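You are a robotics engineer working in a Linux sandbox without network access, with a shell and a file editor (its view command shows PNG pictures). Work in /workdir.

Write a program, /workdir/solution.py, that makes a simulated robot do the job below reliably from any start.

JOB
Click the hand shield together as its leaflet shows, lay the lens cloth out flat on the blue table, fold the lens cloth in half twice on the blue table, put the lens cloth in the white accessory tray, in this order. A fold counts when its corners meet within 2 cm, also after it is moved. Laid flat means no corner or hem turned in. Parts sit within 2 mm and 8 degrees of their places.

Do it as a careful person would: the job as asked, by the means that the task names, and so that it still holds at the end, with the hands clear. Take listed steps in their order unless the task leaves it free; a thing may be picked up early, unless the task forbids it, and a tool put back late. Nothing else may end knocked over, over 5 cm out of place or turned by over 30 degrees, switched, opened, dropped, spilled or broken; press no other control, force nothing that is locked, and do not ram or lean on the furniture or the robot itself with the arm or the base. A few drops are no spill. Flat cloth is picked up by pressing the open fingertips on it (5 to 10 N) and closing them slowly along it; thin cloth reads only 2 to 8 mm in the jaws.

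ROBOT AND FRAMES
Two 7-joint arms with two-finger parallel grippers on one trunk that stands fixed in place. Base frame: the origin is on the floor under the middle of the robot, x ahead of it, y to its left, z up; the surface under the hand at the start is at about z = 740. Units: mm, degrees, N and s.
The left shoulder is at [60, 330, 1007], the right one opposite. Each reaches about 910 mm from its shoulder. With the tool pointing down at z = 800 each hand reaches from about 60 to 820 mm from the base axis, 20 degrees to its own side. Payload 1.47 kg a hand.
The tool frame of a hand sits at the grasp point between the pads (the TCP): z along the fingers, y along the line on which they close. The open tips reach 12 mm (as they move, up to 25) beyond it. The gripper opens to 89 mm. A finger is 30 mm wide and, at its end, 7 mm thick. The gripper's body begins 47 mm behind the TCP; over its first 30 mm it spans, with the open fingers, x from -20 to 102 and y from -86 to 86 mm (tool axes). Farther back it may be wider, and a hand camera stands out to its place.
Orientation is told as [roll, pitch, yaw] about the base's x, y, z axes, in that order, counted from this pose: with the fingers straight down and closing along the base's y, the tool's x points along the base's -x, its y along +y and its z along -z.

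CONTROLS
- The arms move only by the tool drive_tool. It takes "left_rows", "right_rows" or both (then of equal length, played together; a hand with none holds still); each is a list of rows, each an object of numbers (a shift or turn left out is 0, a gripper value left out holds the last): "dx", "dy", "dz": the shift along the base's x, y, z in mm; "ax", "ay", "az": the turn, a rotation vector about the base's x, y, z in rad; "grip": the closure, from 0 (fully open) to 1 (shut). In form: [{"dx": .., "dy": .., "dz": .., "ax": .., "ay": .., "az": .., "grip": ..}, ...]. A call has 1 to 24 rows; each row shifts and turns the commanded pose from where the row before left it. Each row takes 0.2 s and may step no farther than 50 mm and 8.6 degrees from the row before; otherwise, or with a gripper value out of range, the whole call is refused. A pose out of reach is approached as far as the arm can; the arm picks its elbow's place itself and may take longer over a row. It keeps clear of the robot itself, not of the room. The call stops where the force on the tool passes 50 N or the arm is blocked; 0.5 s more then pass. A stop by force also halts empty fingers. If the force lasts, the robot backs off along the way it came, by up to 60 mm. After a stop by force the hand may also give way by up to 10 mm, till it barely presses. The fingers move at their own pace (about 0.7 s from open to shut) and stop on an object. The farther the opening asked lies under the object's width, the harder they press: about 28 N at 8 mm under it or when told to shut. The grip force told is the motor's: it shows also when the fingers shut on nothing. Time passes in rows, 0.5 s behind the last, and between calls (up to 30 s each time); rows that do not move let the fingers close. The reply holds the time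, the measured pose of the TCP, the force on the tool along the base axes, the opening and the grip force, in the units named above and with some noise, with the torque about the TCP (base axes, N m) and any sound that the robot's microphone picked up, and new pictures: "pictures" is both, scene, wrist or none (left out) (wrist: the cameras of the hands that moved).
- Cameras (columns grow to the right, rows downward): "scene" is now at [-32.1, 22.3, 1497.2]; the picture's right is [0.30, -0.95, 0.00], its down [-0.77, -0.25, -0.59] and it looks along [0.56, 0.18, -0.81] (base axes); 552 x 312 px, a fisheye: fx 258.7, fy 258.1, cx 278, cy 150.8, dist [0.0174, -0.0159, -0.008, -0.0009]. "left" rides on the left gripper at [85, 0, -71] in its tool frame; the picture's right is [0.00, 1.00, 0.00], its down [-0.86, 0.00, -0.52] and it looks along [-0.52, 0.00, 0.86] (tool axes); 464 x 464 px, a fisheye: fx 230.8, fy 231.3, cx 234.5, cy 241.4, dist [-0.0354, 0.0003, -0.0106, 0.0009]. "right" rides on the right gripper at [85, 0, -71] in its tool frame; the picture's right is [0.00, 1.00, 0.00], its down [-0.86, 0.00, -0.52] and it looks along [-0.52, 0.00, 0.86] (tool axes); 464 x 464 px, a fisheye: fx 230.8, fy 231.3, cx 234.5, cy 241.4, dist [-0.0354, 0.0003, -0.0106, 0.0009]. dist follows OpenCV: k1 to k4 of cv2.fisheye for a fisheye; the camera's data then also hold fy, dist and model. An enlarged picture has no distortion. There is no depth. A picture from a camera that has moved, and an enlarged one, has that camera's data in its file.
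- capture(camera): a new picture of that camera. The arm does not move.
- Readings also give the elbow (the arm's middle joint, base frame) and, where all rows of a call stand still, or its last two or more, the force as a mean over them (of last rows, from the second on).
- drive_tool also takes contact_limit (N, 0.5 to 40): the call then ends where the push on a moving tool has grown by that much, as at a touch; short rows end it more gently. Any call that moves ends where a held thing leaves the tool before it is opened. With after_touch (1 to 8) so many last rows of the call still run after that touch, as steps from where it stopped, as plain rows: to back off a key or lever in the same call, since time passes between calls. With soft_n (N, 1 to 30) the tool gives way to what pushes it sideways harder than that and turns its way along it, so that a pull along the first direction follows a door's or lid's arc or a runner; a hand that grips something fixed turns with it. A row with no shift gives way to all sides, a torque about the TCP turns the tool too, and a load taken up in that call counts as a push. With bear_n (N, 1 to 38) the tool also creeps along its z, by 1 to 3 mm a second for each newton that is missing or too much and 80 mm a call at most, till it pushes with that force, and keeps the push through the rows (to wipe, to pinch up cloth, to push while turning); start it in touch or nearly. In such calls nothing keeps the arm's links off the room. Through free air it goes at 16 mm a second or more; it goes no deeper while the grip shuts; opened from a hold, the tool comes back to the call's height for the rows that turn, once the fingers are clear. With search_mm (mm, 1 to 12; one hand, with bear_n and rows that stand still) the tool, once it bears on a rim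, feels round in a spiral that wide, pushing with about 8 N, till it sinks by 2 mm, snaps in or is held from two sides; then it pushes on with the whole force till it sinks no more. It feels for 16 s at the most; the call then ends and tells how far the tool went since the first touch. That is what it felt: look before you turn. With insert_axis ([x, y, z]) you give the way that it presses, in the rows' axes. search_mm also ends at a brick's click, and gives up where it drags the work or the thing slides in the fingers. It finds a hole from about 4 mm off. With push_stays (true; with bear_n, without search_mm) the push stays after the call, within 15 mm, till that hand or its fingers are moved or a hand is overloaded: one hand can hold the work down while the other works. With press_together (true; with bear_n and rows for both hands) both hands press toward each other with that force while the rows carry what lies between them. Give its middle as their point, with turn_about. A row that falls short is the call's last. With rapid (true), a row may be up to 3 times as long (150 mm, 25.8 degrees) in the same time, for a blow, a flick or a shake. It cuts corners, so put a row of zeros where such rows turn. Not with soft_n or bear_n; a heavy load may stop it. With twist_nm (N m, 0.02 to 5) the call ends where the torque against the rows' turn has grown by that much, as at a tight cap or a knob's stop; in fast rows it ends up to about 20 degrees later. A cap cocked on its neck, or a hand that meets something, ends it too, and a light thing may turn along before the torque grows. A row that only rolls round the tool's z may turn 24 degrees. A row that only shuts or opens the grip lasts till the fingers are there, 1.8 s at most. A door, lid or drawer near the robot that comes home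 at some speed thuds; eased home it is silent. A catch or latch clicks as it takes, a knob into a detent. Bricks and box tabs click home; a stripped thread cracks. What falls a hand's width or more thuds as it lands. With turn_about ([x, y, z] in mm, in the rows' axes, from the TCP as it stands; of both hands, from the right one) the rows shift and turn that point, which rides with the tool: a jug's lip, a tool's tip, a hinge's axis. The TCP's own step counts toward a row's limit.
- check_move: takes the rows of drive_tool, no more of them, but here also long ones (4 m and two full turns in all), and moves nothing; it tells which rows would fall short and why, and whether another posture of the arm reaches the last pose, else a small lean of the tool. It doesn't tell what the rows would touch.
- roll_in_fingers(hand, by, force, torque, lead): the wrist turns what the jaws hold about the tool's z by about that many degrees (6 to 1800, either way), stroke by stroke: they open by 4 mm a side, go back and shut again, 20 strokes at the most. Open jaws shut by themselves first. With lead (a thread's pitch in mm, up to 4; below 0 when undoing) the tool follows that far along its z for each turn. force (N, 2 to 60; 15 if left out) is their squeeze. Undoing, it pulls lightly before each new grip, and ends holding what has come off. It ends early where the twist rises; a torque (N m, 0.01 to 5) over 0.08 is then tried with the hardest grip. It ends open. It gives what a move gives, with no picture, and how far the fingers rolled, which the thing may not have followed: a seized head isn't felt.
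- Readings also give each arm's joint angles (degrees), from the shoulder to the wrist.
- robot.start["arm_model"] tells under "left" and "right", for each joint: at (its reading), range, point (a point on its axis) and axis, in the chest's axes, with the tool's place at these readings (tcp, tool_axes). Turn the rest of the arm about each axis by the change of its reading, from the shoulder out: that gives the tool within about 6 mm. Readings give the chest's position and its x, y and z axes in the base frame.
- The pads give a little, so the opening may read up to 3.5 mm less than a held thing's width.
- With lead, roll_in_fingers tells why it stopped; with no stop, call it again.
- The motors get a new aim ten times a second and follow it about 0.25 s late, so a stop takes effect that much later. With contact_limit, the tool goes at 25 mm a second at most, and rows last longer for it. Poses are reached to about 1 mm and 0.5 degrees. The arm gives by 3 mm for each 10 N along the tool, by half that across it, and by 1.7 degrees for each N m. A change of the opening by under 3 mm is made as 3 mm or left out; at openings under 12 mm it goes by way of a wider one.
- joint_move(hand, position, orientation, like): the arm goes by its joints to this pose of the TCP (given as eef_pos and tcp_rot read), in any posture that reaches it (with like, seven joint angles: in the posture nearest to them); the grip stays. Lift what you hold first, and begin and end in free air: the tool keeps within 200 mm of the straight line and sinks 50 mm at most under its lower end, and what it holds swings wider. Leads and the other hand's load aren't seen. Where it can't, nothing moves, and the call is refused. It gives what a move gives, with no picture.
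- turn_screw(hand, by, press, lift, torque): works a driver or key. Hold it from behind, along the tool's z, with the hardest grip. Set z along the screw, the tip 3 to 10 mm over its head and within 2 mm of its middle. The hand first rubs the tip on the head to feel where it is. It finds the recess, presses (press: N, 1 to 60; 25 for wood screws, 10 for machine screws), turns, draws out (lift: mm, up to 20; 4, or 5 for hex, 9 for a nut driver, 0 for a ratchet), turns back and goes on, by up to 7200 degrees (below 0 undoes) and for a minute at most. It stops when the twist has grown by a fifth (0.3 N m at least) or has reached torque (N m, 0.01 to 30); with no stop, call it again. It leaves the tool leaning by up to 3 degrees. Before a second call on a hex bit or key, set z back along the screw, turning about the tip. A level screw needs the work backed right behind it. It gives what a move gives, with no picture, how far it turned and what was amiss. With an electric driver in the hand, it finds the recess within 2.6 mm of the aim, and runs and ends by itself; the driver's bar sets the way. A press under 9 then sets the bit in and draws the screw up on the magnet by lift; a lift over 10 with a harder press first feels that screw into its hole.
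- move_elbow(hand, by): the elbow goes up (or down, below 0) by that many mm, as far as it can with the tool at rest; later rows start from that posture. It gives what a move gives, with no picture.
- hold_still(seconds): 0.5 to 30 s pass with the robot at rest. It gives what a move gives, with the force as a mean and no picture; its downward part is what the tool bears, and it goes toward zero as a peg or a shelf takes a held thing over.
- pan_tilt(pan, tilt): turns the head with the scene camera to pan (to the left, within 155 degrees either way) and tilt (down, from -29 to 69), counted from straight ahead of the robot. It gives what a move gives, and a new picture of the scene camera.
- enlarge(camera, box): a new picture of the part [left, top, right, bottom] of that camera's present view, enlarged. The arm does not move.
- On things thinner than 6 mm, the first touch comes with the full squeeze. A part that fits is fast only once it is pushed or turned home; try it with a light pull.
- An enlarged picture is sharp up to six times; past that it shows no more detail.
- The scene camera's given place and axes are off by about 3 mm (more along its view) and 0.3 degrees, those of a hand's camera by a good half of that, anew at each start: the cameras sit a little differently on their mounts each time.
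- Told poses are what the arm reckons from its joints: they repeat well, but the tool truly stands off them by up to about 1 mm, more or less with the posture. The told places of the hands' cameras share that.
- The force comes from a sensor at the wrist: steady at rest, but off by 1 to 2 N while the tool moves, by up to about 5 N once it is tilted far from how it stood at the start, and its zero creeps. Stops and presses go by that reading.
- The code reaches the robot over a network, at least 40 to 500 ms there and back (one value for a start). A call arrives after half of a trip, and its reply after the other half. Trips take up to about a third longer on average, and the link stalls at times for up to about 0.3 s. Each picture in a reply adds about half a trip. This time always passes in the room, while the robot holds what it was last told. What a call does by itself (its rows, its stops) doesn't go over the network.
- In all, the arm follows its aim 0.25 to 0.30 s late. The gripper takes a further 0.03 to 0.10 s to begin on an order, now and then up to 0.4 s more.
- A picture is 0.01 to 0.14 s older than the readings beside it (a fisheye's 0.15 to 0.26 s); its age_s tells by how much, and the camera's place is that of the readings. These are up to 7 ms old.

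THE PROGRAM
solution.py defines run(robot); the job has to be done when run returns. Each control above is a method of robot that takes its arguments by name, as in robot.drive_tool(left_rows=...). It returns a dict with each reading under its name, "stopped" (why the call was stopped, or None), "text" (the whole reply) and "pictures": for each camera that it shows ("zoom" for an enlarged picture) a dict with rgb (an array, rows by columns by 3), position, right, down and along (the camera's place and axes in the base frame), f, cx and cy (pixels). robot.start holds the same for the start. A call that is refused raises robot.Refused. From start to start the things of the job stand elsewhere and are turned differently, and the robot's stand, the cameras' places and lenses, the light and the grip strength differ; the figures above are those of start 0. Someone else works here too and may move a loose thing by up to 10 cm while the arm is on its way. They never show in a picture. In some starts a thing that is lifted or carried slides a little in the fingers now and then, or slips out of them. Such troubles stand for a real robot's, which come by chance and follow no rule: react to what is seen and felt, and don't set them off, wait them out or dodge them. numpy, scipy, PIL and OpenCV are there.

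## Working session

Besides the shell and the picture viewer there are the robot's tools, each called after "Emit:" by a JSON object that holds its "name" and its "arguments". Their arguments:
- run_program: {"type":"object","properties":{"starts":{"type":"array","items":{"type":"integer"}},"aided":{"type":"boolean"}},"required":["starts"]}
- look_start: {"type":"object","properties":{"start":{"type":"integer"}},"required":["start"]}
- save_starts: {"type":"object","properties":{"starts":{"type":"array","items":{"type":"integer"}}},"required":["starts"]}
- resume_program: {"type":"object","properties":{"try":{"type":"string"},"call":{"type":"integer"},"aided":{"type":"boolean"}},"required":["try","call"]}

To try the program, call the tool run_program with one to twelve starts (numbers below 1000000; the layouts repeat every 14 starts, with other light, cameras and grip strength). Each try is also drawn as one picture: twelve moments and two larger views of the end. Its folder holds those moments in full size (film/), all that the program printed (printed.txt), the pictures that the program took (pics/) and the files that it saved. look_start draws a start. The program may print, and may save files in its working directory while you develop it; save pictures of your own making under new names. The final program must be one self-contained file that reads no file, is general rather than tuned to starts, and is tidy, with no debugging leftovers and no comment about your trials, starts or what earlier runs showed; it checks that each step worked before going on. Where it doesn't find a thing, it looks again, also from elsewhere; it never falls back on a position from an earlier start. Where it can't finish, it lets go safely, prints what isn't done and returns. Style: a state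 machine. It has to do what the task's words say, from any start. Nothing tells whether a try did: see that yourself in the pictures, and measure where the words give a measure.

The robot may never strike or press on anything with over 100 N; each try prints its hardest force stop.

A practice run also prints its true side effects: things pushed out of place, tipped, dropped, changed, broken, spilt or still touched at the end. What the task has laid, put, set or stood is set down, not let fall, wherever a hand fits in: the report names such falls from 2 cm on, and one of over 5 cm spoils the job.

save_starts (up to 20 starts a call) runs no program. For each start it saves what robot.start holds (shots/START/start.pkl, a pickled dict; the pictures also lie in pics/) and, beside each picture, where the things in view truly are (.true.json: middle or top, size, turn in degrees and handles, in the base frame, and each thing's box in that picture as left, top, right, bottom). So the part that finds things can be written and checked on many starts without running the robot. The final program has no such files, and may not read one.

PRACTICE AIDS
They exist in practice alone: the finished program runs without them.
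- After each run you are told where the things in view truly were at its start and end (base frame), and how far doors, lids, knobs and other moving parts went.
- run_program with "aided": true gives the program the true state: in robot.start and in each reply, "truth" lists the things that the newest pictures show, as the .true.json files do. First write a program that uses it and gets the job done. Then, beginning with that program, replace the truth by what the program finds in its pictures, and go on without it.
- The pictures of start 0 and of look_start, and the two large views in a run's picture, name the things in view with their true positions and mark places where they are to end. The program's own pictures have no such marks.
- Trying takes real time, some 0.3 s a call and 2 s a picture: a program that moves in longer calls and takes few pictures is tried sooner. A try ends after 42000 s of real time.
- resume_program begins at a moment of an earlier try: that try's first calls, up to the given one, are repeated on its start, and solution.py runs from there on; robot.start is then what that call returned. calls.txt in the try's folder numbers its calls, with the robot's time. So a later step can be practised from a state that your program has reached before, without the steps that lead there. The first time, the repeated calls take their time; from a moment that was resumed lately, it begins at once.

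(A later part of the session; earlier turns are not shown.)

```bash
cd /workdir; ls runs/060_start148 | head -50
```

```text
calls.txt
film
film.png
log.txt
p_001_survey.pkl
p_002_shot.pkl
p_003_shot.pkl
p_004_shot.pkl
p_005_shot.pkl
p_006_face.pkl
p_007_face.pkl
pics
printed.txt
solution.py
```

```bash
cd /workdir/dev; cat cloth0.py; cat cloth.py
```

```text
# ---------------------------------------------------------------- seeing the cloth

SIDE = 300.0


def yellow(rgb):
    r, g, b = shades(rgb)
    return (g - b > 0.16 * g + 4) & (g > 0.7 * r) & (r > 0.95 * g) & ((g - b > 0.36 * g) | (r > 245))


def across(way):
    """A quarter turn to the right."""
    return np.array([way[1], -way[0]])


class Shape:
    """The cloth's outline in a plan."""

    def __init__(self, plan, allowed=True, glare=6.0):
        self.plan = plan
        r, g, b = shades(plan.rgb)
        washed_out = (r - b > -8) & (np.minimum(r, g) > max(205, 0.94 * np.percentile(g, 98))) & (glare > 10)
        sure = biggest(ndimage.binary_opening((yellow(plan.rgb) | washed_out) & plan.seen & allowed, iterations=2))
        pale = (((r - b > 4) & (g > 0.7 * r)) | (np.minimum(r, g) > 248)) & plan.seen & allowed
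        self.mask = ndimage.binary_fill_holes(ndimage.binary_dilation(sure, iterations=int(glare / plan.step), mask=pale | sure))
        self.area = self.mask.sum() * plan.step ** 2
        if self.area < 200:
            raise Trouble("the cloth is not in view")
        contours = cv2.findContours(self.mask.astype(np.uint8), cv2.RETR_EXTERNAL, cv2.CHAIN_APPROX_NONE)[0]
        self.outline = plan.place(max(contours, key=len)[:, 0])
        self.middle = self.centre_of(self.mask)

    def centre_of(self, mask):
        return np.array([self.plan.x[mask].mean(), self.plan.y[mask].mean()])

    def within(self, point, radius):
        return self.mask & (np.hypot(self.plan.x - point[0], self.plan.y - point[1]) < radius)

    def extreme(self, way, near=(0, 0), radius=np.inf):
        """The point of the outline that lies farthest along a way."""
        distance = np.linalg.norm(self.outline - near, axis=1)
        points = self.outline[distance <= max(radius, distance.min() + 10)]
        return points[np.argmax(points @ way)]

    def inward(self, tip):
        return unit(self.centre_of(self.within(tip, 45)) - tip)

    def gap(self, point):
        """How far a point lies outside the cloth."""
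        return max(0.0, -cv2.pointPolygonTest(self.outline.astype(np.float32), tuple(map(float, point)), True))

    def rectangle(self):
        """The corners of the rectangle on which the sides lie: near right, near left, far left, far right."""
        slant = wrap(cv2.minAreaRect(self.outline.astype(np.float32))[2], 90)
        for _ in range(3):
            axes = np.array([heading(slant), heading(slant + 90)])
            local = (self.outline - self.middle) @ axes.T
            ends, turns, weights = np.zeros((2, 2)), [], []
            for k, j in np.ndindex(2, 2):
                along, out = local[:, 1 - k], local[:, k]
                side = (np.abs(along) < 0.7 * np.abs(along).max()) & ((2 * j - 1) * out > 0.5 * ((2 * j - 1) * out).max())
                if side.sum() < 10:
                    raise Trouble("the cloth has no four sides")
                ends[k, j] = np.median(out[side])
                turns.append(np.polyfit(along[side], out[side], 1)[0] * (2 * k - 1))
                weights.append(float(side.sum()) ** 2)
            slant += math.degrees(np.average(turns, weights=weights))
        return np.array([self.middle + [ends[0, i], ends[1, j]] @ axes for i, j in ((0, 0), (0, 1), (1, 1), (1, 0))])

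    def misfit(self, corners):
        """How far the cloth stays short of a rectangle's corners and sides, and how far it sticks out of it."""
        sides = [self.gap(a + s * (b - a)) for a, b in zip(corners, np.roll(corners, 1, 0)) for s in np.linspace(0.15, 0.85, 12)]
        out = -min(cv2.pointPolygonTest(corners.astype(np.float32), tuple(map(float, p)), True) for p in self.outline[::3])
        return max(self.gap(corner) for corner in corners), max(sides), out

    def middles(self, corners):
        """The points of the right and the left side that lie halfway between the near and the far hem."""
        axes = np.array([unit(corners[3] - corners[0]), unit(corners[1] - corners[0])])
        ahead, aside = axes @ (self.outline - corners[0]).T
        depth, width, _ = measures(corners)
        points = []
        for inside in (aside, width - aside):
            lane = np.abs(inside - 30) < 15
            half = (np.median(ahead[lane & (ahead < depth / 2)]) + np.median(ahead[lane & (ahead > depth / 2)])) / 2
            points.append(corners[0] + [half, np.median(aside[(np.abs(ahead - half) < 25) & (inside < 40)])] @ axes)
        return points

    def foothold(self, target, opening, yaw, lean, allowed):
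        """The place nearest to the target at which the low edges of both fingertips stand on the cloth."""
        plan = self.plan
        reach = int((opening / 2 + 16) / plan.step)
        grid = np.moveaxis(np.mgrid[-reach:reach + 1, -reach:reach + 1], 0, 2) * plan.step
        ahead, aside = grid @ heading(yaw - 180) * np.sign(lean), grid @ heading(yaw + 90)
        cost = np.where(self.mask & allowed, np.hypot(plan.x - target[0], plan.y - target[1]), np.inf)
        for finger in (aside - opening / 2, -aside - opening / 2):
            sole = ((ahead >= -2) & (ahead <= 6) & (finger >= -2) & (finger <= 7)).astype(np.float32)
            cover = cv2.filter2D(self.mask.astype(np.float32), -1, sole / sole.sum(), borderType=cv2.BORDER_CONSTANT)
            cost += 90 * np.maximum(0.92 - cover, 0)
        cell = np.unravel_index(cost.argmin(), cost.shape)
        if np.isinf(cost[cell]):
            raise Trouble("the fingertips find no room on the cloth")
        return np.array([plan.x[cell], plan.y[cell]])


def measures(corners):
    """A rectangle's depth, width and slant."""
    return length(corners[3] - corners[0]), length(corners[1] - corners[0]), bearing(corners[3] - corners[0])


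class OpenCorner:
    """Where the layers of the folded cloth end at its open corner, from a close view."""

    def __init__(self, shape, outward):
        plan, self.outward = shape.plan, outward
        sigma, millimetre = 0.45 / plan.step, round(1 / plan.step)
        xx, yy, xy = (ndimage.gaussian_filter(plan.rgb.astype(np.float32), (sigma, sigma, 0), order=order)
                      for order in ((2, 0, 0), (0, 2, 0), (1, 1, 0)))
        hems = (np.abs(xx + yy) / 2 + np.hypot((xx - yy) / 2, xy)).sum(2)
        layer = biggest(ndimage.binary_opening(shape.mask & (hems < 2.6 * np.median(hems[shape.mask])), iterations=millimetre))
        if not layer.any():
            raise Trouble("the top layer is not to be made out")
        spots = np.column_stack([plan.x[layer], plan.y[layer]])
        tip = spots[np.argmax(spots @ outward)]
        sides = np.array([heading(bearing(outward) + side) for side in (-45, 45)])
        beyond = ((spots[np.linalg.norm(spots - tip, axis=1) < 30] - tip) @ sides.T).max(0)
        self.curl = max(0.0, beyond.sum() * math.sqrt(0.5) - 4)
        self.top = tip + 2 * outward + (beyond @ sides if self.curl else 0)
        out = shape.outline @ outward
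        peaks = shape.outline[(out == ndimage.maximum_filter1d(out, 6 * millimetre + 1, mode="wrap")) & (out > out.max() - 24)]
        self.lower = [peak for peak in peaks if 5 < length(peak - self.top) < 45]

    @property
    def scatter(self):
        """How far apart the corners lie."""
        corners = [self.top - 2.5 * self.curl * self.outward, *(self.lower or [self.top])]
        return max(length(a - b) for a in corners for b in corners)


# ---------------------------------------------------------------- handling cloth

TIP = 25.0
WRIST_REACH = 622.0


def stance(tip, yaw, lean=0.0, toward=0.0):
    """How a hand stands: the middle of its fingertips, its yaw, and its lean as a vector."""
    return np.r_[tip, yaw, lean * heading(toward)]


def shifted(place, dx=0.0, dy=0.0, dz=0.0):
    return place + [dx, dy, dz, 0, 0, 0]


def axes_at(place):
    return tool(place[3], length(place[4:]), bearing(place[4:]))


def azimuth(arm, point):
    return bearing(np.asarray(point[:2]) - arm.model.shoulder[:2])


def wrist_distance(arm, tip, along):
    flange = tip - 272 * along - arm.model.shoulder
    return length(flange - 76 * unit(flange - along * (flange @ along)))


def pose_at(arm, place):
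    """The tool's position and axes for a stance, leant outward as far as the reach asks for."""
    best = None
    for extra in range(70):
        axes = axes_at(place + np.r_[0, 0, 0, 0, extra * heading(azimuth(arm, place))])
        distance = wrist_distance(arm, place[:3], axes[:, 2])
        if best is None or distance < best[0] - 0.3:
            best = distance, axes
        if distance <= WRIST_REACH:
            break
    return place[:3] - TIP * best[1][:, 2], best[1]


def tip_of(arm):
    return arm.aim + TIP * arm.aim_axes[:, 2]


def stance_from(tip, axes, yaw):
    """The stance with these axes, its yaw told within half a turn of this one."""
    lean, toward = math.degrees(math.acos(min(1, -axes[2, 2]))), bearing(axes[:, 2])
    upright = turn(at(heading(toward - 90), 0), -lean) @ axes[:, 0]
    return stance(tip, yaw + wrap(bearing(upright) + 180 - yaw), lean, toward)


def stance_of(arm, yaw=230.0):
    return stance_from(tip_of(arm), arm.aim_axes, yaw)


def footing(arm, contact, yaw, lean):
    """The stance in which the low edge of the fingertips stands on the contact. A positive lean raises the camera."""
    ways = [(yaw, lean)]
    if lean > 0:  # for more reach, it leans farther and then turns outward
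        swing = np.clip(wrap(azimuth(arm, contact) + 180 - yaw), -15, 15)
        ways += [(yaw, more) for more in range(lean + 1, 49)] + [(yaw + share * swing, 48) for share in np.linspace(0, 1, 16)]
    for yaw, lean in ways:
        place = stance(at(contact, TABLE) + 14 * np.sign(lean) * tool(yaw, lean, yaw - 180)[:, 0], yaw, lean, yaw - 180)
        if wrist_distance(arm, place[:3], axes_at(place)[:, 2]) <= WRIST_REACH - 1:
            break
    return place


def follow(paths, speed=220.0, opening=None, **options):
    """Take each hand through its stances, the hands in step."""
    plan = {arm: [] for arm in paths}
    last = {arm: stance_of(arm, path[0][3]) for arm, path in paths.items()}
    for goals in zip(*paths.values()):
        legs = {arm: goal - last[arm] for arm, goal in zip(paths, goals)}
        count = max(math.ceil(max(length(leg[:3]) / (0.2 * speed), length(leg[3:]) / 7.8, 1)) for leg in legs.values())
        for share in np.arange(1, count + 1) / count:
            poses = {arm: pose_at(arm, last[arm] + share * leg) for arm, leg in legs.items()}
            parts = max(math.ceil(max(length(position - arm.aim) / 49.5, length(rotvec(axes @ arm.aim_axes.T)) / 0.148, 1))
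                        for arm, (position, axes) in poses.items())
            for arm, pose in poses.items():
                plan[arm] += arm.rows(*pose, opening, count=parts)
        last = dict(zip(paths, goals))
    return next(iter(paths)).rig.drive(plan, **options)


def shortening(opening):
    """How far the fingertips draw back as they open."""
    return TIP - np.interp(opening, [0, 28, 51, 63, 75, 88], [24.7, 25.2, 22.9, 20.6, 17.6, 12.6])


def poised(place, opening, height=4.0):
    """The stance that holds the opened fingertips so high over their place."""
    return shifted(place, *(shortening(opening) * axes_at(place)[:, 2] + height * UP))


def press(plan, force):
    """Bear down on the table while the rows play."""
    next(iter(plan)).rig.drive(plan, bear_n=force, insert_axis=[0, 0, -1])


def press_evenly(arms, force):
    """Bear down with open fingers, and tilt each hand until its two fingertips share the load."""
    unloaded = {arm: (arm.force, arm.torque) for arm in arms}
    press({arm: 3 * [{}] for arm in arms}, force)
    for _ in range(2):
        plan = {}
        for arm, (no_force, no_torque) in unloaded.items():
            load, side = arm.force - no_force, unit(at(arm.axes[:, 1], 0))
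            axis = np.cross(UP, side)
            off_centre = ((TABLE - arm.position[2]) * (load @ side) - (arm.torque - no_torque) @ axis) / max(load[2], 4)
            if abs(off_centre) > 3:
                plan[arm] = arm.rows(axes=turn(axis, np.clip(-off_centre / (0.9 * arm.opening), -1, 1)) @ arm.aim_axes) + 3 * [{}]
        if plan:
            press({arm: plan.get(arm, []) for arm in arms}, force)


def reaches(arm, point):
    """Whether the hand can stand on a point of the table."""
    place = footing(arm, point, 180 + azimuth(arm, point), 47)
    return wrist_distance(arm, place[:3], axes_at(place)[:, 2]) <= WRIST_REACH + 3


def has_cloth(arm):
    return 0.25 < arm.opening < 20 and arm.reading("grasp_force") > 1


def settle(places, opening):
    """Bring the opened fingertips down to just over their places."""
    follow({arm: [poised(place, opening, 28), poised(place, opening)] for arm, place in places.items()}, opening=opening)


def shut(arms):
    arms[0].rig.drive({arm: [{"grip": 1.0}, {}] for arm in arms})


def gather(arms, opening):
    """Close wide open fingertips along the cloth step by step, which raises all its layers in one tall ridge."""
    for wide, narrow in ((opening, 36), (36, 9)):
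        widths = np.linspace(wide, narrow, round((wide - narrow) / 7) + 1)
        steps = list(zip(widths[1:], np.diff(shortening(widths))))
        press({arm: [arm.rows(arm.aim + back * arm.aim_axes[:, 2], opening=width)[0] for width, back in steps] + [{}] for arm in arms}, 8)
    arms[0].rig.drive({arm: arm.rows(arm.aim + 3.5 * UP) for arm in arms})


def pinch(places, opening):
    """Press the open fingertips on the cloth, close them along it and lift a little: the hands that have got too little."""
    arms = list(places)
    settle(places, opening)
    press_evenly(arms, 8)
    with suppress(Slip):
        if opening > 60:
            gather(arms, opening)
        shut(arms)
        arms[0].rig.drive({arm: arm.rows(arm.aim + 12 * UP, count=2) for arm in arms})
    for arm in arms:
        arm.sync()
    return [arm for arm in arms if arm.opening < 1.2]


def rub(arm, place, shift, spin):
    """Press lightly on the cloth, and move what the fingers stand on."""
    follow({arm: [shifted(place, dz=60)]}, opening=70)
    settle({arm: place}, 70)
    press({arm: 3 * [{}]}, 3)
    press({arm: arm.rows(arm.aim + at(shift, 0), turn(UP, spin) @ arm.aim_axes, speed=90 if length(shift) > 20 else 25) + [{}]}, 3)
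    arm.move(arm.aim + 35 * UP)


def let_go(arms, opening=26.0):
    """Open a little, draw the fingers off along themselves and rise."""
    arms[0].rig.drive({arm: arm.rows(opening=opening) + [{}] + arm.rows(arm.aim - 30 * arm.aim_axes[:, 2], speed=80)
                       + arm.rows(arm.aim + 40 * UP) for arm in arms})


def look_over(arm, point, height):
    """Hold the hand's camera high over a point."""
    for lean in (6, 12, 20, 28, 36):
        axes = tool(180, lean, 0)
        position = at(point, TABLE + height) - axes @ CAMERA_IN_TOOL + [0.7 * height * math.tan(math.radians(8 - lean)), 0, 0]
        if wrist_distance(arm, position + TIP * axes[:, 2], axes[:, 2]) <= WRIST_REACH:
< truncated lines 320-445 >
... edge, the board and the tray."""
        places = np.dstack([shape.plan.x, shape.plan.y])
        soles = np.array([places + side * (opening / 2 + 8) * heading(yaw + 90) for side in (-1, 0, 1)])
        soles = np.concatenate([soles, soles + 30 * np.sign(lean) * heading(yaw - 180)])
        rim = self.tray.distance(soles)
        room = (soles[:3, ..., 0].min(0) > self.zone(4, 0)[0]) & (soles[..., 1].min(0) > self.zone(0, 11)[1])
        room &= (rim.min(0) > 10) | (rim.max(0) < -14)
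        return footing(arm, shape.foothold(target, opening, yaw, lean, room), yaw, lean)

    def take_corners(self, goals):
        """Pinch corners after a closer look. Goals tell for each hand the corner, the way into the cloth, its yaw and its lean."""
        for opening in (41, 48, 56):
            follow({arm: [shifted(footing(arm, tip + 25 * inward, yaw, lean), dz=95)] for arm, (tip, inward, yaw, lean) in goals.items()},
                   opening=opening)
            places = {}
            for arm, (tip, inward, yaw, lean) in goals.items():
                shape = self.see(arm, tip + 15 * inward, 60)
                tip = shape.extreme(-inward, tip, 40)
                places[arm], goals[arm] = self.foothold(arm, shape, tip, opening, yaw, lean), (tip, shape.inward(tip), yaw, lean)
                if length(places[arm][:2] - tip_of(self.left if arm is self.right else self.right)[:2]) < 100:
                    raise Trouble("the corner lies too close to the other hand")
            goals = {arm: goals[arm] for arm in pinch(places, opening)}
            if not goals:
                return
        raise Trouble("the fingers have not caught the corner")

    def corner(self, way):
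        """The outline's corner toward a bearing, and the way into the cloth from there."""
        tip = self.shape.extreme(heading(way))
        return tip, self.shape.inward(tip)

    def set_down(self):
        """Bring what the hands hold over the table, let go of it and take the right hand away."""
        held = {arm: stance_of(arm) for arm in self.rig.arms if has_cloth(arm)}
        if self.left not in held and self.span < 220:
            follow({self.left: [shifted(stance_of(self.left), dy=220 - self.span, dz=20)]}, 120)
        if held:
            ahead = max(0, self.zone(270, 0)[0] - max(place[0] for place in held.values()))
            follow({arm: [shifted(place, dz=max(0, TABLE + 50 - place[2])), shifted(place, ahead, dz=TABLE + 48 - place[2])]
                    for arm, place in held.items()}, 170)
        low = [arm for arm in self.rig.arms if tip_of(arm)[2] < TABLE + 80]
        if low:
            let_go(low, 45)
        self.clear_right()

    # ---- spreading

    def pair(self, u, v, height, span, lean, yaws=(0, 180)):
        """The stances of the two hands with a hem between them along the front edge."""
        lean = min(lean, np.interp(self.zone.origin[0], [325, 365], [45, 27]))  # close to the trunk, it keeps the arms apart
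        return (stance(self.zone(u, v, height), 180 + self.outward + yaws[0], lean, self.outward),
                stance(self.zone(u, v + span, height), yaws[1]))

    def stretch(self):
        """Move the left hand away from the right until the hem between them is taut."""
        left = self.left
        self.check_hold(self.rig.arms)
        taut = left.move(left.aim + [0, max(262 - self.span, 1), 0], speed=60, contact_limit=3.0)["stopped"]
        return self.span - (6 if taut else 0)

    def comb(self, taut=True, yaws=(0, 180), far=290):
        """Hang the cloth beyond the front edge and draw it over that edge, which opens what is turned in."""
        span = np.clip(self.span - 8, 175, 255 if taut else 320)
        self.both([self.pair(20, 55, 290, span, 42, yaws), self.pair(-48, 55, 285, span, 45, yaws)])
        span = self.stretch() if taut else span
        self.both([self.pair(*step, span, lean, yaws) for *step, lean in ((-48, 50, 100, 42), (0, 45, 58, 30), (far, 40, 48, 25))], 170)
        self.check_hold(self.rig.arms)
        return span

    def loose_end(self, other, toward):
        """The stance for a pinch at the cloth's outermost end, at the one across from it, or at the one toward a bearing."""
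        shape, zone = self.shape, self.zone
        out = shape.outline - shape.middle
        reach = np.linalg.norm(out, axis=1) - np.maximum(shape.outline[:, 0] - zone(275, 0)[0], 0)
        if other:
            reach[out @ out[reach.argmax()] > 0] = 0
        tip = shape.outline[reach.argmax()] if toward is None else shape.extreme(heading(toward))
        if shape.area > 0.57 * SIDE ** 2:  # held at a corner, it would hang with two corners together
            tip = shape.extreme(across(unit(shape.middle - tip)), tip, 85)
        places = [self.foothold(self.left, shape, tip, 42, yaw, lean) for yaw in range(120, 300, 30) for lean in (8, -8)]
        return min(places, key=lambda place: length(place[:2] - tip) + max(0, place[0] + 105 * heading(place[3] - 180)[0] - zone(370, 0)[0]))

    def trail(self, other, toward):
        """Lift the cloth by a loose end and draw it over the front edge, so that a corner comes last."""
        left, zone, place = self.left, self.zone, self.loose_end(other, toward)
        follow({left: [shifted(place, dz=110)]}, opening=42)
        if pinch({left: place}, 42):
            raise Trouble("the fingers have not caught the cloth")
        follow({left: [shifted(place, dz=220)] + [stance(zone(*step), 180) for step in (
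            (0, 70, 400), (-60, 30, 380), (-60, 25, 140), (0, 25, 60), (195, 90, 60))]})
        self.check_hold([left])

    def take_tail(self):
        """Draw the trailing cloth on until its last corner lies on the table, and take that with the right hand."""
        left, right, zone = self.left, self.right, self.zone
        follow({right: [stance(zone(*step), 180 + self.outward, 35, self.outward) for step in ((-10, -100, 150), (0, 15, 115))]}, opening=45)
        for _ in range(7):
            shape = self.see(right, zone(80, 95), 120)
            tip = shape.outline[np.argmax(np.linalg.norm(shape.outline - tip_of(left)[:2], axis=1))]
            short = shape.outline[:, 0].min() < zone(14, 0)[0]
            if not short and tip[1] > zone(0, 30)[1]:
                break
            step = at(28 * heading(25 if short else 70), 36 if short else 0)
            follow({left: [shifted(stance_of(left), *step)]}, 120)
        self.check_hold([left])
        distance, height = length(tip - tip_of(left)[:2]), tip_of(left)[2] - TABLE
        if distance < 145 or distance + 0.75 * height < 235 or not reaches(right, tip + 18 * shape.inward(tip)):
            raise Trouble("no corner trails within reach")
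        self.take_corners({right: (tip, shape.inward(tip), 180 + self.outward, 25)})
        if right.opening > 2.65:
            raise Trouble("more than one corner trails")

    def take_next_corner(self):
        """Comb the cloth out, and change the left hand over to the corner that then trails."""
        self.both([self.lifted(50)])
        self.comb(taut=False)
        let_go([self.left], 45)
        self.survey()
        tip, inward = self.corner(-165)
        distance = length(tip - tip_of(self.right)[:2])
        if distance < 135:
            raise Trouble("the cloth is still doubled")
        if distance < 195:
            follow({self.right: [shifted(stance_of(self.right), dy=-10, dz=85)]})
        self.take_corners({self.left: (tip, inward, 180 + np.clip(bearing(inward), -60 if distance > 195 else 0, 45), 12)})
        follow({self.left: [shifted(stance_of(self.left), dy=max(0, 200 - distance), dz=30)]})

    def spread(self):
        """Comb the cloth out from two neighbouring corners and leave it on the table."""
        self.both([self.lifted(50)])
        self.comb()
        self.set_down()

    def lay_back(self, dab):
        """Lift the cloth by its near corners, lay it toward the robot and let them hang over the front edge.

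        With dab, the far hem is first laid down the other way round, which opens it where it is turned under.
        """
        slant, yaws = measures(self.corners)[2], (0, 135)
        self.take_corners({self.right: (*self.corner(slant - 135), 180 + self.outward, 20), self.left: (*self.corner(slant + 135), 135, 12)})
        span = self.span - 4
        self.both([self.lifted(40)])
        self.both([self.pair(150, 48, 220, span, 25, yaws), self.pair(235, 48, 315, span, 25, yaws)])
        span = self.stretch()
        if dab:
            self.both([self.pair(*step, span, 25, yaws) for step in ((90, 48, 310), (140, 48, 270), (250, 48, 140))], 150)
            self.rig.drive({self.left: STILL * 4})
        self.both([self.pair(275, 48, 315, span, 25, yaws)])
        self.both([self.pair(*step, span, lean, yaws) for *step, lean in ((220, 48, 280, 25), (0, 52, 58, 33), (-48, 52, 14, 38))], 150)
        self.rig.drive({arm: arm.rows(opening=45) + STILL[:1] + arm.rows(arm.aim + [-8, 0, 90]) for arm in self.rig.arms})
        self.clear_right()

    def turn_round(self):
        """Lift the cloth by its right side and comb it out from there, which turns it by a quarter."""
        slant = measures(self.corners)[2]
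        self.take_corners({self.right: (*self.corner(slant - 135), 170 + self.outward, 20), self.left: (*self.corner(slant - 45), 135, 12)})
        span = self.span - 12
        right = stance(self.zone(30, 50, 250), 190 + self.outward, 40, self.outward)
        self.both([self.lifted(120), (right, stance(right[:3] + at(span * heading(45), 0), 180))])
        self.comb(yaws=(15, 225), far=285)
        self.set_down()

    def slide(self):
        """Slide the spread cloth to the middle of the zone, drawing it on the line that also turns it straight."""
        depth, width, slant = measures(self.corners)
        axes, centre = np.array([heading(slant), heading(slant + 90)]), self.corners.mean(0)
        hidden = max(0, SIDE - 6 - depth) if self.overhangs else 0
        shift = self.zone(22 + depth / 2 + hidden, 36 + width / 2) - centre
        moment = -math.radians(slant) * (0.38 * SIDE) ** 2
        if length(shift) < abs(moment) / 190:
            shift = abs(moment) / 190 * unit(shift + [10, 0])
        line = centre + np.clip(moment / length(shift), -95, 95) * across(unit(shift)) + np.arange(200.0)[:, None] * unit(shift)
        beyond = np.maximum(np.abs((line - centre) @ axes.T) - [depth / 2 - 28, width / 2 - 50], 0).sum(1)
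        contact = line[np.flatnonzero(beyond <= beyond.min())[-1]]
        contact = np.maximum(contact, self.zone(22, 60))
        rub(self.left, stance(at(contact, TABLE), 180 + slant), shift + math.radians(slant) * across(contact - centre), -slant)

    # ---- folding

    def crease(self, grip, u, v, height, way=90.0, pitch=90.0, roll=0.0):
        """The stances of the two hands that hold a crease from this point of the zone along a bearing."""
        span, pitches = grip
        return [stance_from(at(self.zone(u, v) + far * heading(way), TABLE + height + 14 * math.sin(math.radians(abs(lean)))),
                            turn(at(heading(way), 0), roll) @ tool(way + 180, lean, way), way + 180)
                for far, lean in ((0, min(pitch, pitches[0])), (span, pitches[1]))]

    def hang(self, way, v):
        """Lift the crease and draw the two halves over the front edge. Tells the hands' distance and their leans."""
        held = self.lifted(0)
        grip = length(held[1][:2] - held[0][:2]) - 2, [place[4:] @ heading(way) for place in held]
        self.both([self.lifted(135), self.crease(grip, 60, v, 160), self.crease(grip, -48, v, 155)], 140)
        self.check_hold(self.rig.arms)
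        self.both([self.crease(grip, -48, v, 85), self.crease(grip, 15, v, 68)], 110)
        return grip

    def fold_once(self):
        """Lift the cloth by both ends of its middle line, lay the halves on each other and swing them round to the board."""
        right, left = self.right, self.left
        a, b = self.shape.middles(self.corners)
        line, way = unit(b - a), bearing(b - a)
        places = {right: footing(right, a + 14 * line, way + 180, 30), left: footing(left, b - 8 * line, way + 180, -12)}
        follow({arm: [shifted(place, dz=110)] for arm, place in places.items()})
        if pinch(places, 40):
            raise Trouble("the fingers have not caught the cloth")
        grip = self.hang(way, 95)
        self.both([self.crease(grip, *step) for step in (
            (55, 95, 45, 84), (70, 95, 28, 70), (72, 95, 20, 55, 40), (68, 90, 16, 42, 36, 10),
            (66, 83, 14, 30, 30, 18), (66, 70, 12, 17, 20, 22), (56, 60, 11, 10, 15, 22), (44, 48, 10, 7, 12, 22))], 130)
        let_go(self.rig.arms)
        self.clear_right()

    def fold_again(self, opening=76):
        """The same with the strip, which is laid straight ahead. It takes a wide grasp to catch both of its layers."""
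        right, left = self.right, self.left
        a, b = self.shape.middles(self.corners)
        line, way = unit(b - a), bearing(b - a)
        places = {right: footing(right, a + max(14, self.zone(0, 60)[1] - a[1]) * line, way + 180, 47),
                  left: footing(left, b - 9 * line, way + 180, -12)}
        follow({arm: [shifted(place, dz=110)] for arm, place in places.items()}, opening=opening)
        if pinch(places, opening):
            raise Trouble("the fingers have not caught the cloth")
        grip = self.hang(way, 55)
        self.both([self.crease(grip, 130, 55, 26), self.crease(grip, 178, 55, 11)], 110)
        let_go(self.rig.arms)
        self.clear_right()

    def stow(self):
        """Draw the folded cloth by its closed corner, which ties all layers, round to the tray and in along its diagonal."""
        left, zone, tray = self.left, self.zone, self.tray.pose
        way = bearing(self.corners[3] - self.corners[1])
        place = footing(left, self.corners[3] - 27 * heading(way), way + 180, -6)
        left.travel(*pose_at(left, shifted(place, dz=90)))
        if pinch({left: place}, 46):
            raise Trouble("the fingers have not caught the cloth")
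        entry = heading(tray.yaw + 135)
        start, end = place[:2], tray.origin[:2] + 58 * entry
        knots = np.array([start, start + 95 * heading(way + 50), zone(305, 150), zone(305, 290), end - 250 * entry, end])
        points = interpolate.BSpline([0, 0, 0, 0, 0.35, 0.6, 1, 1, 1, 1], knots, 3)(np.linspace(0, 1, 33))
        path = []
        for before, point in zip(points, points[1:]):
            way += math.degrees(length(point - before) / 121 * math.sin(math.radians(bearing(point - before) - way)))
            height = np.interp(length(point - end), [0, 110, 190, 260, 330], [18, 36, 50, 50, 24])
            path.append(stance(at(point, TABLE + height), way + 180, 6, way + 180))
        follow({left: path}, 160)
        self.check_hold([left])
        press({left: [{}, {}, {"grip": grip_for(50)}, {}]}, 3)
        left.move(left.aim + 80 * UP)
```

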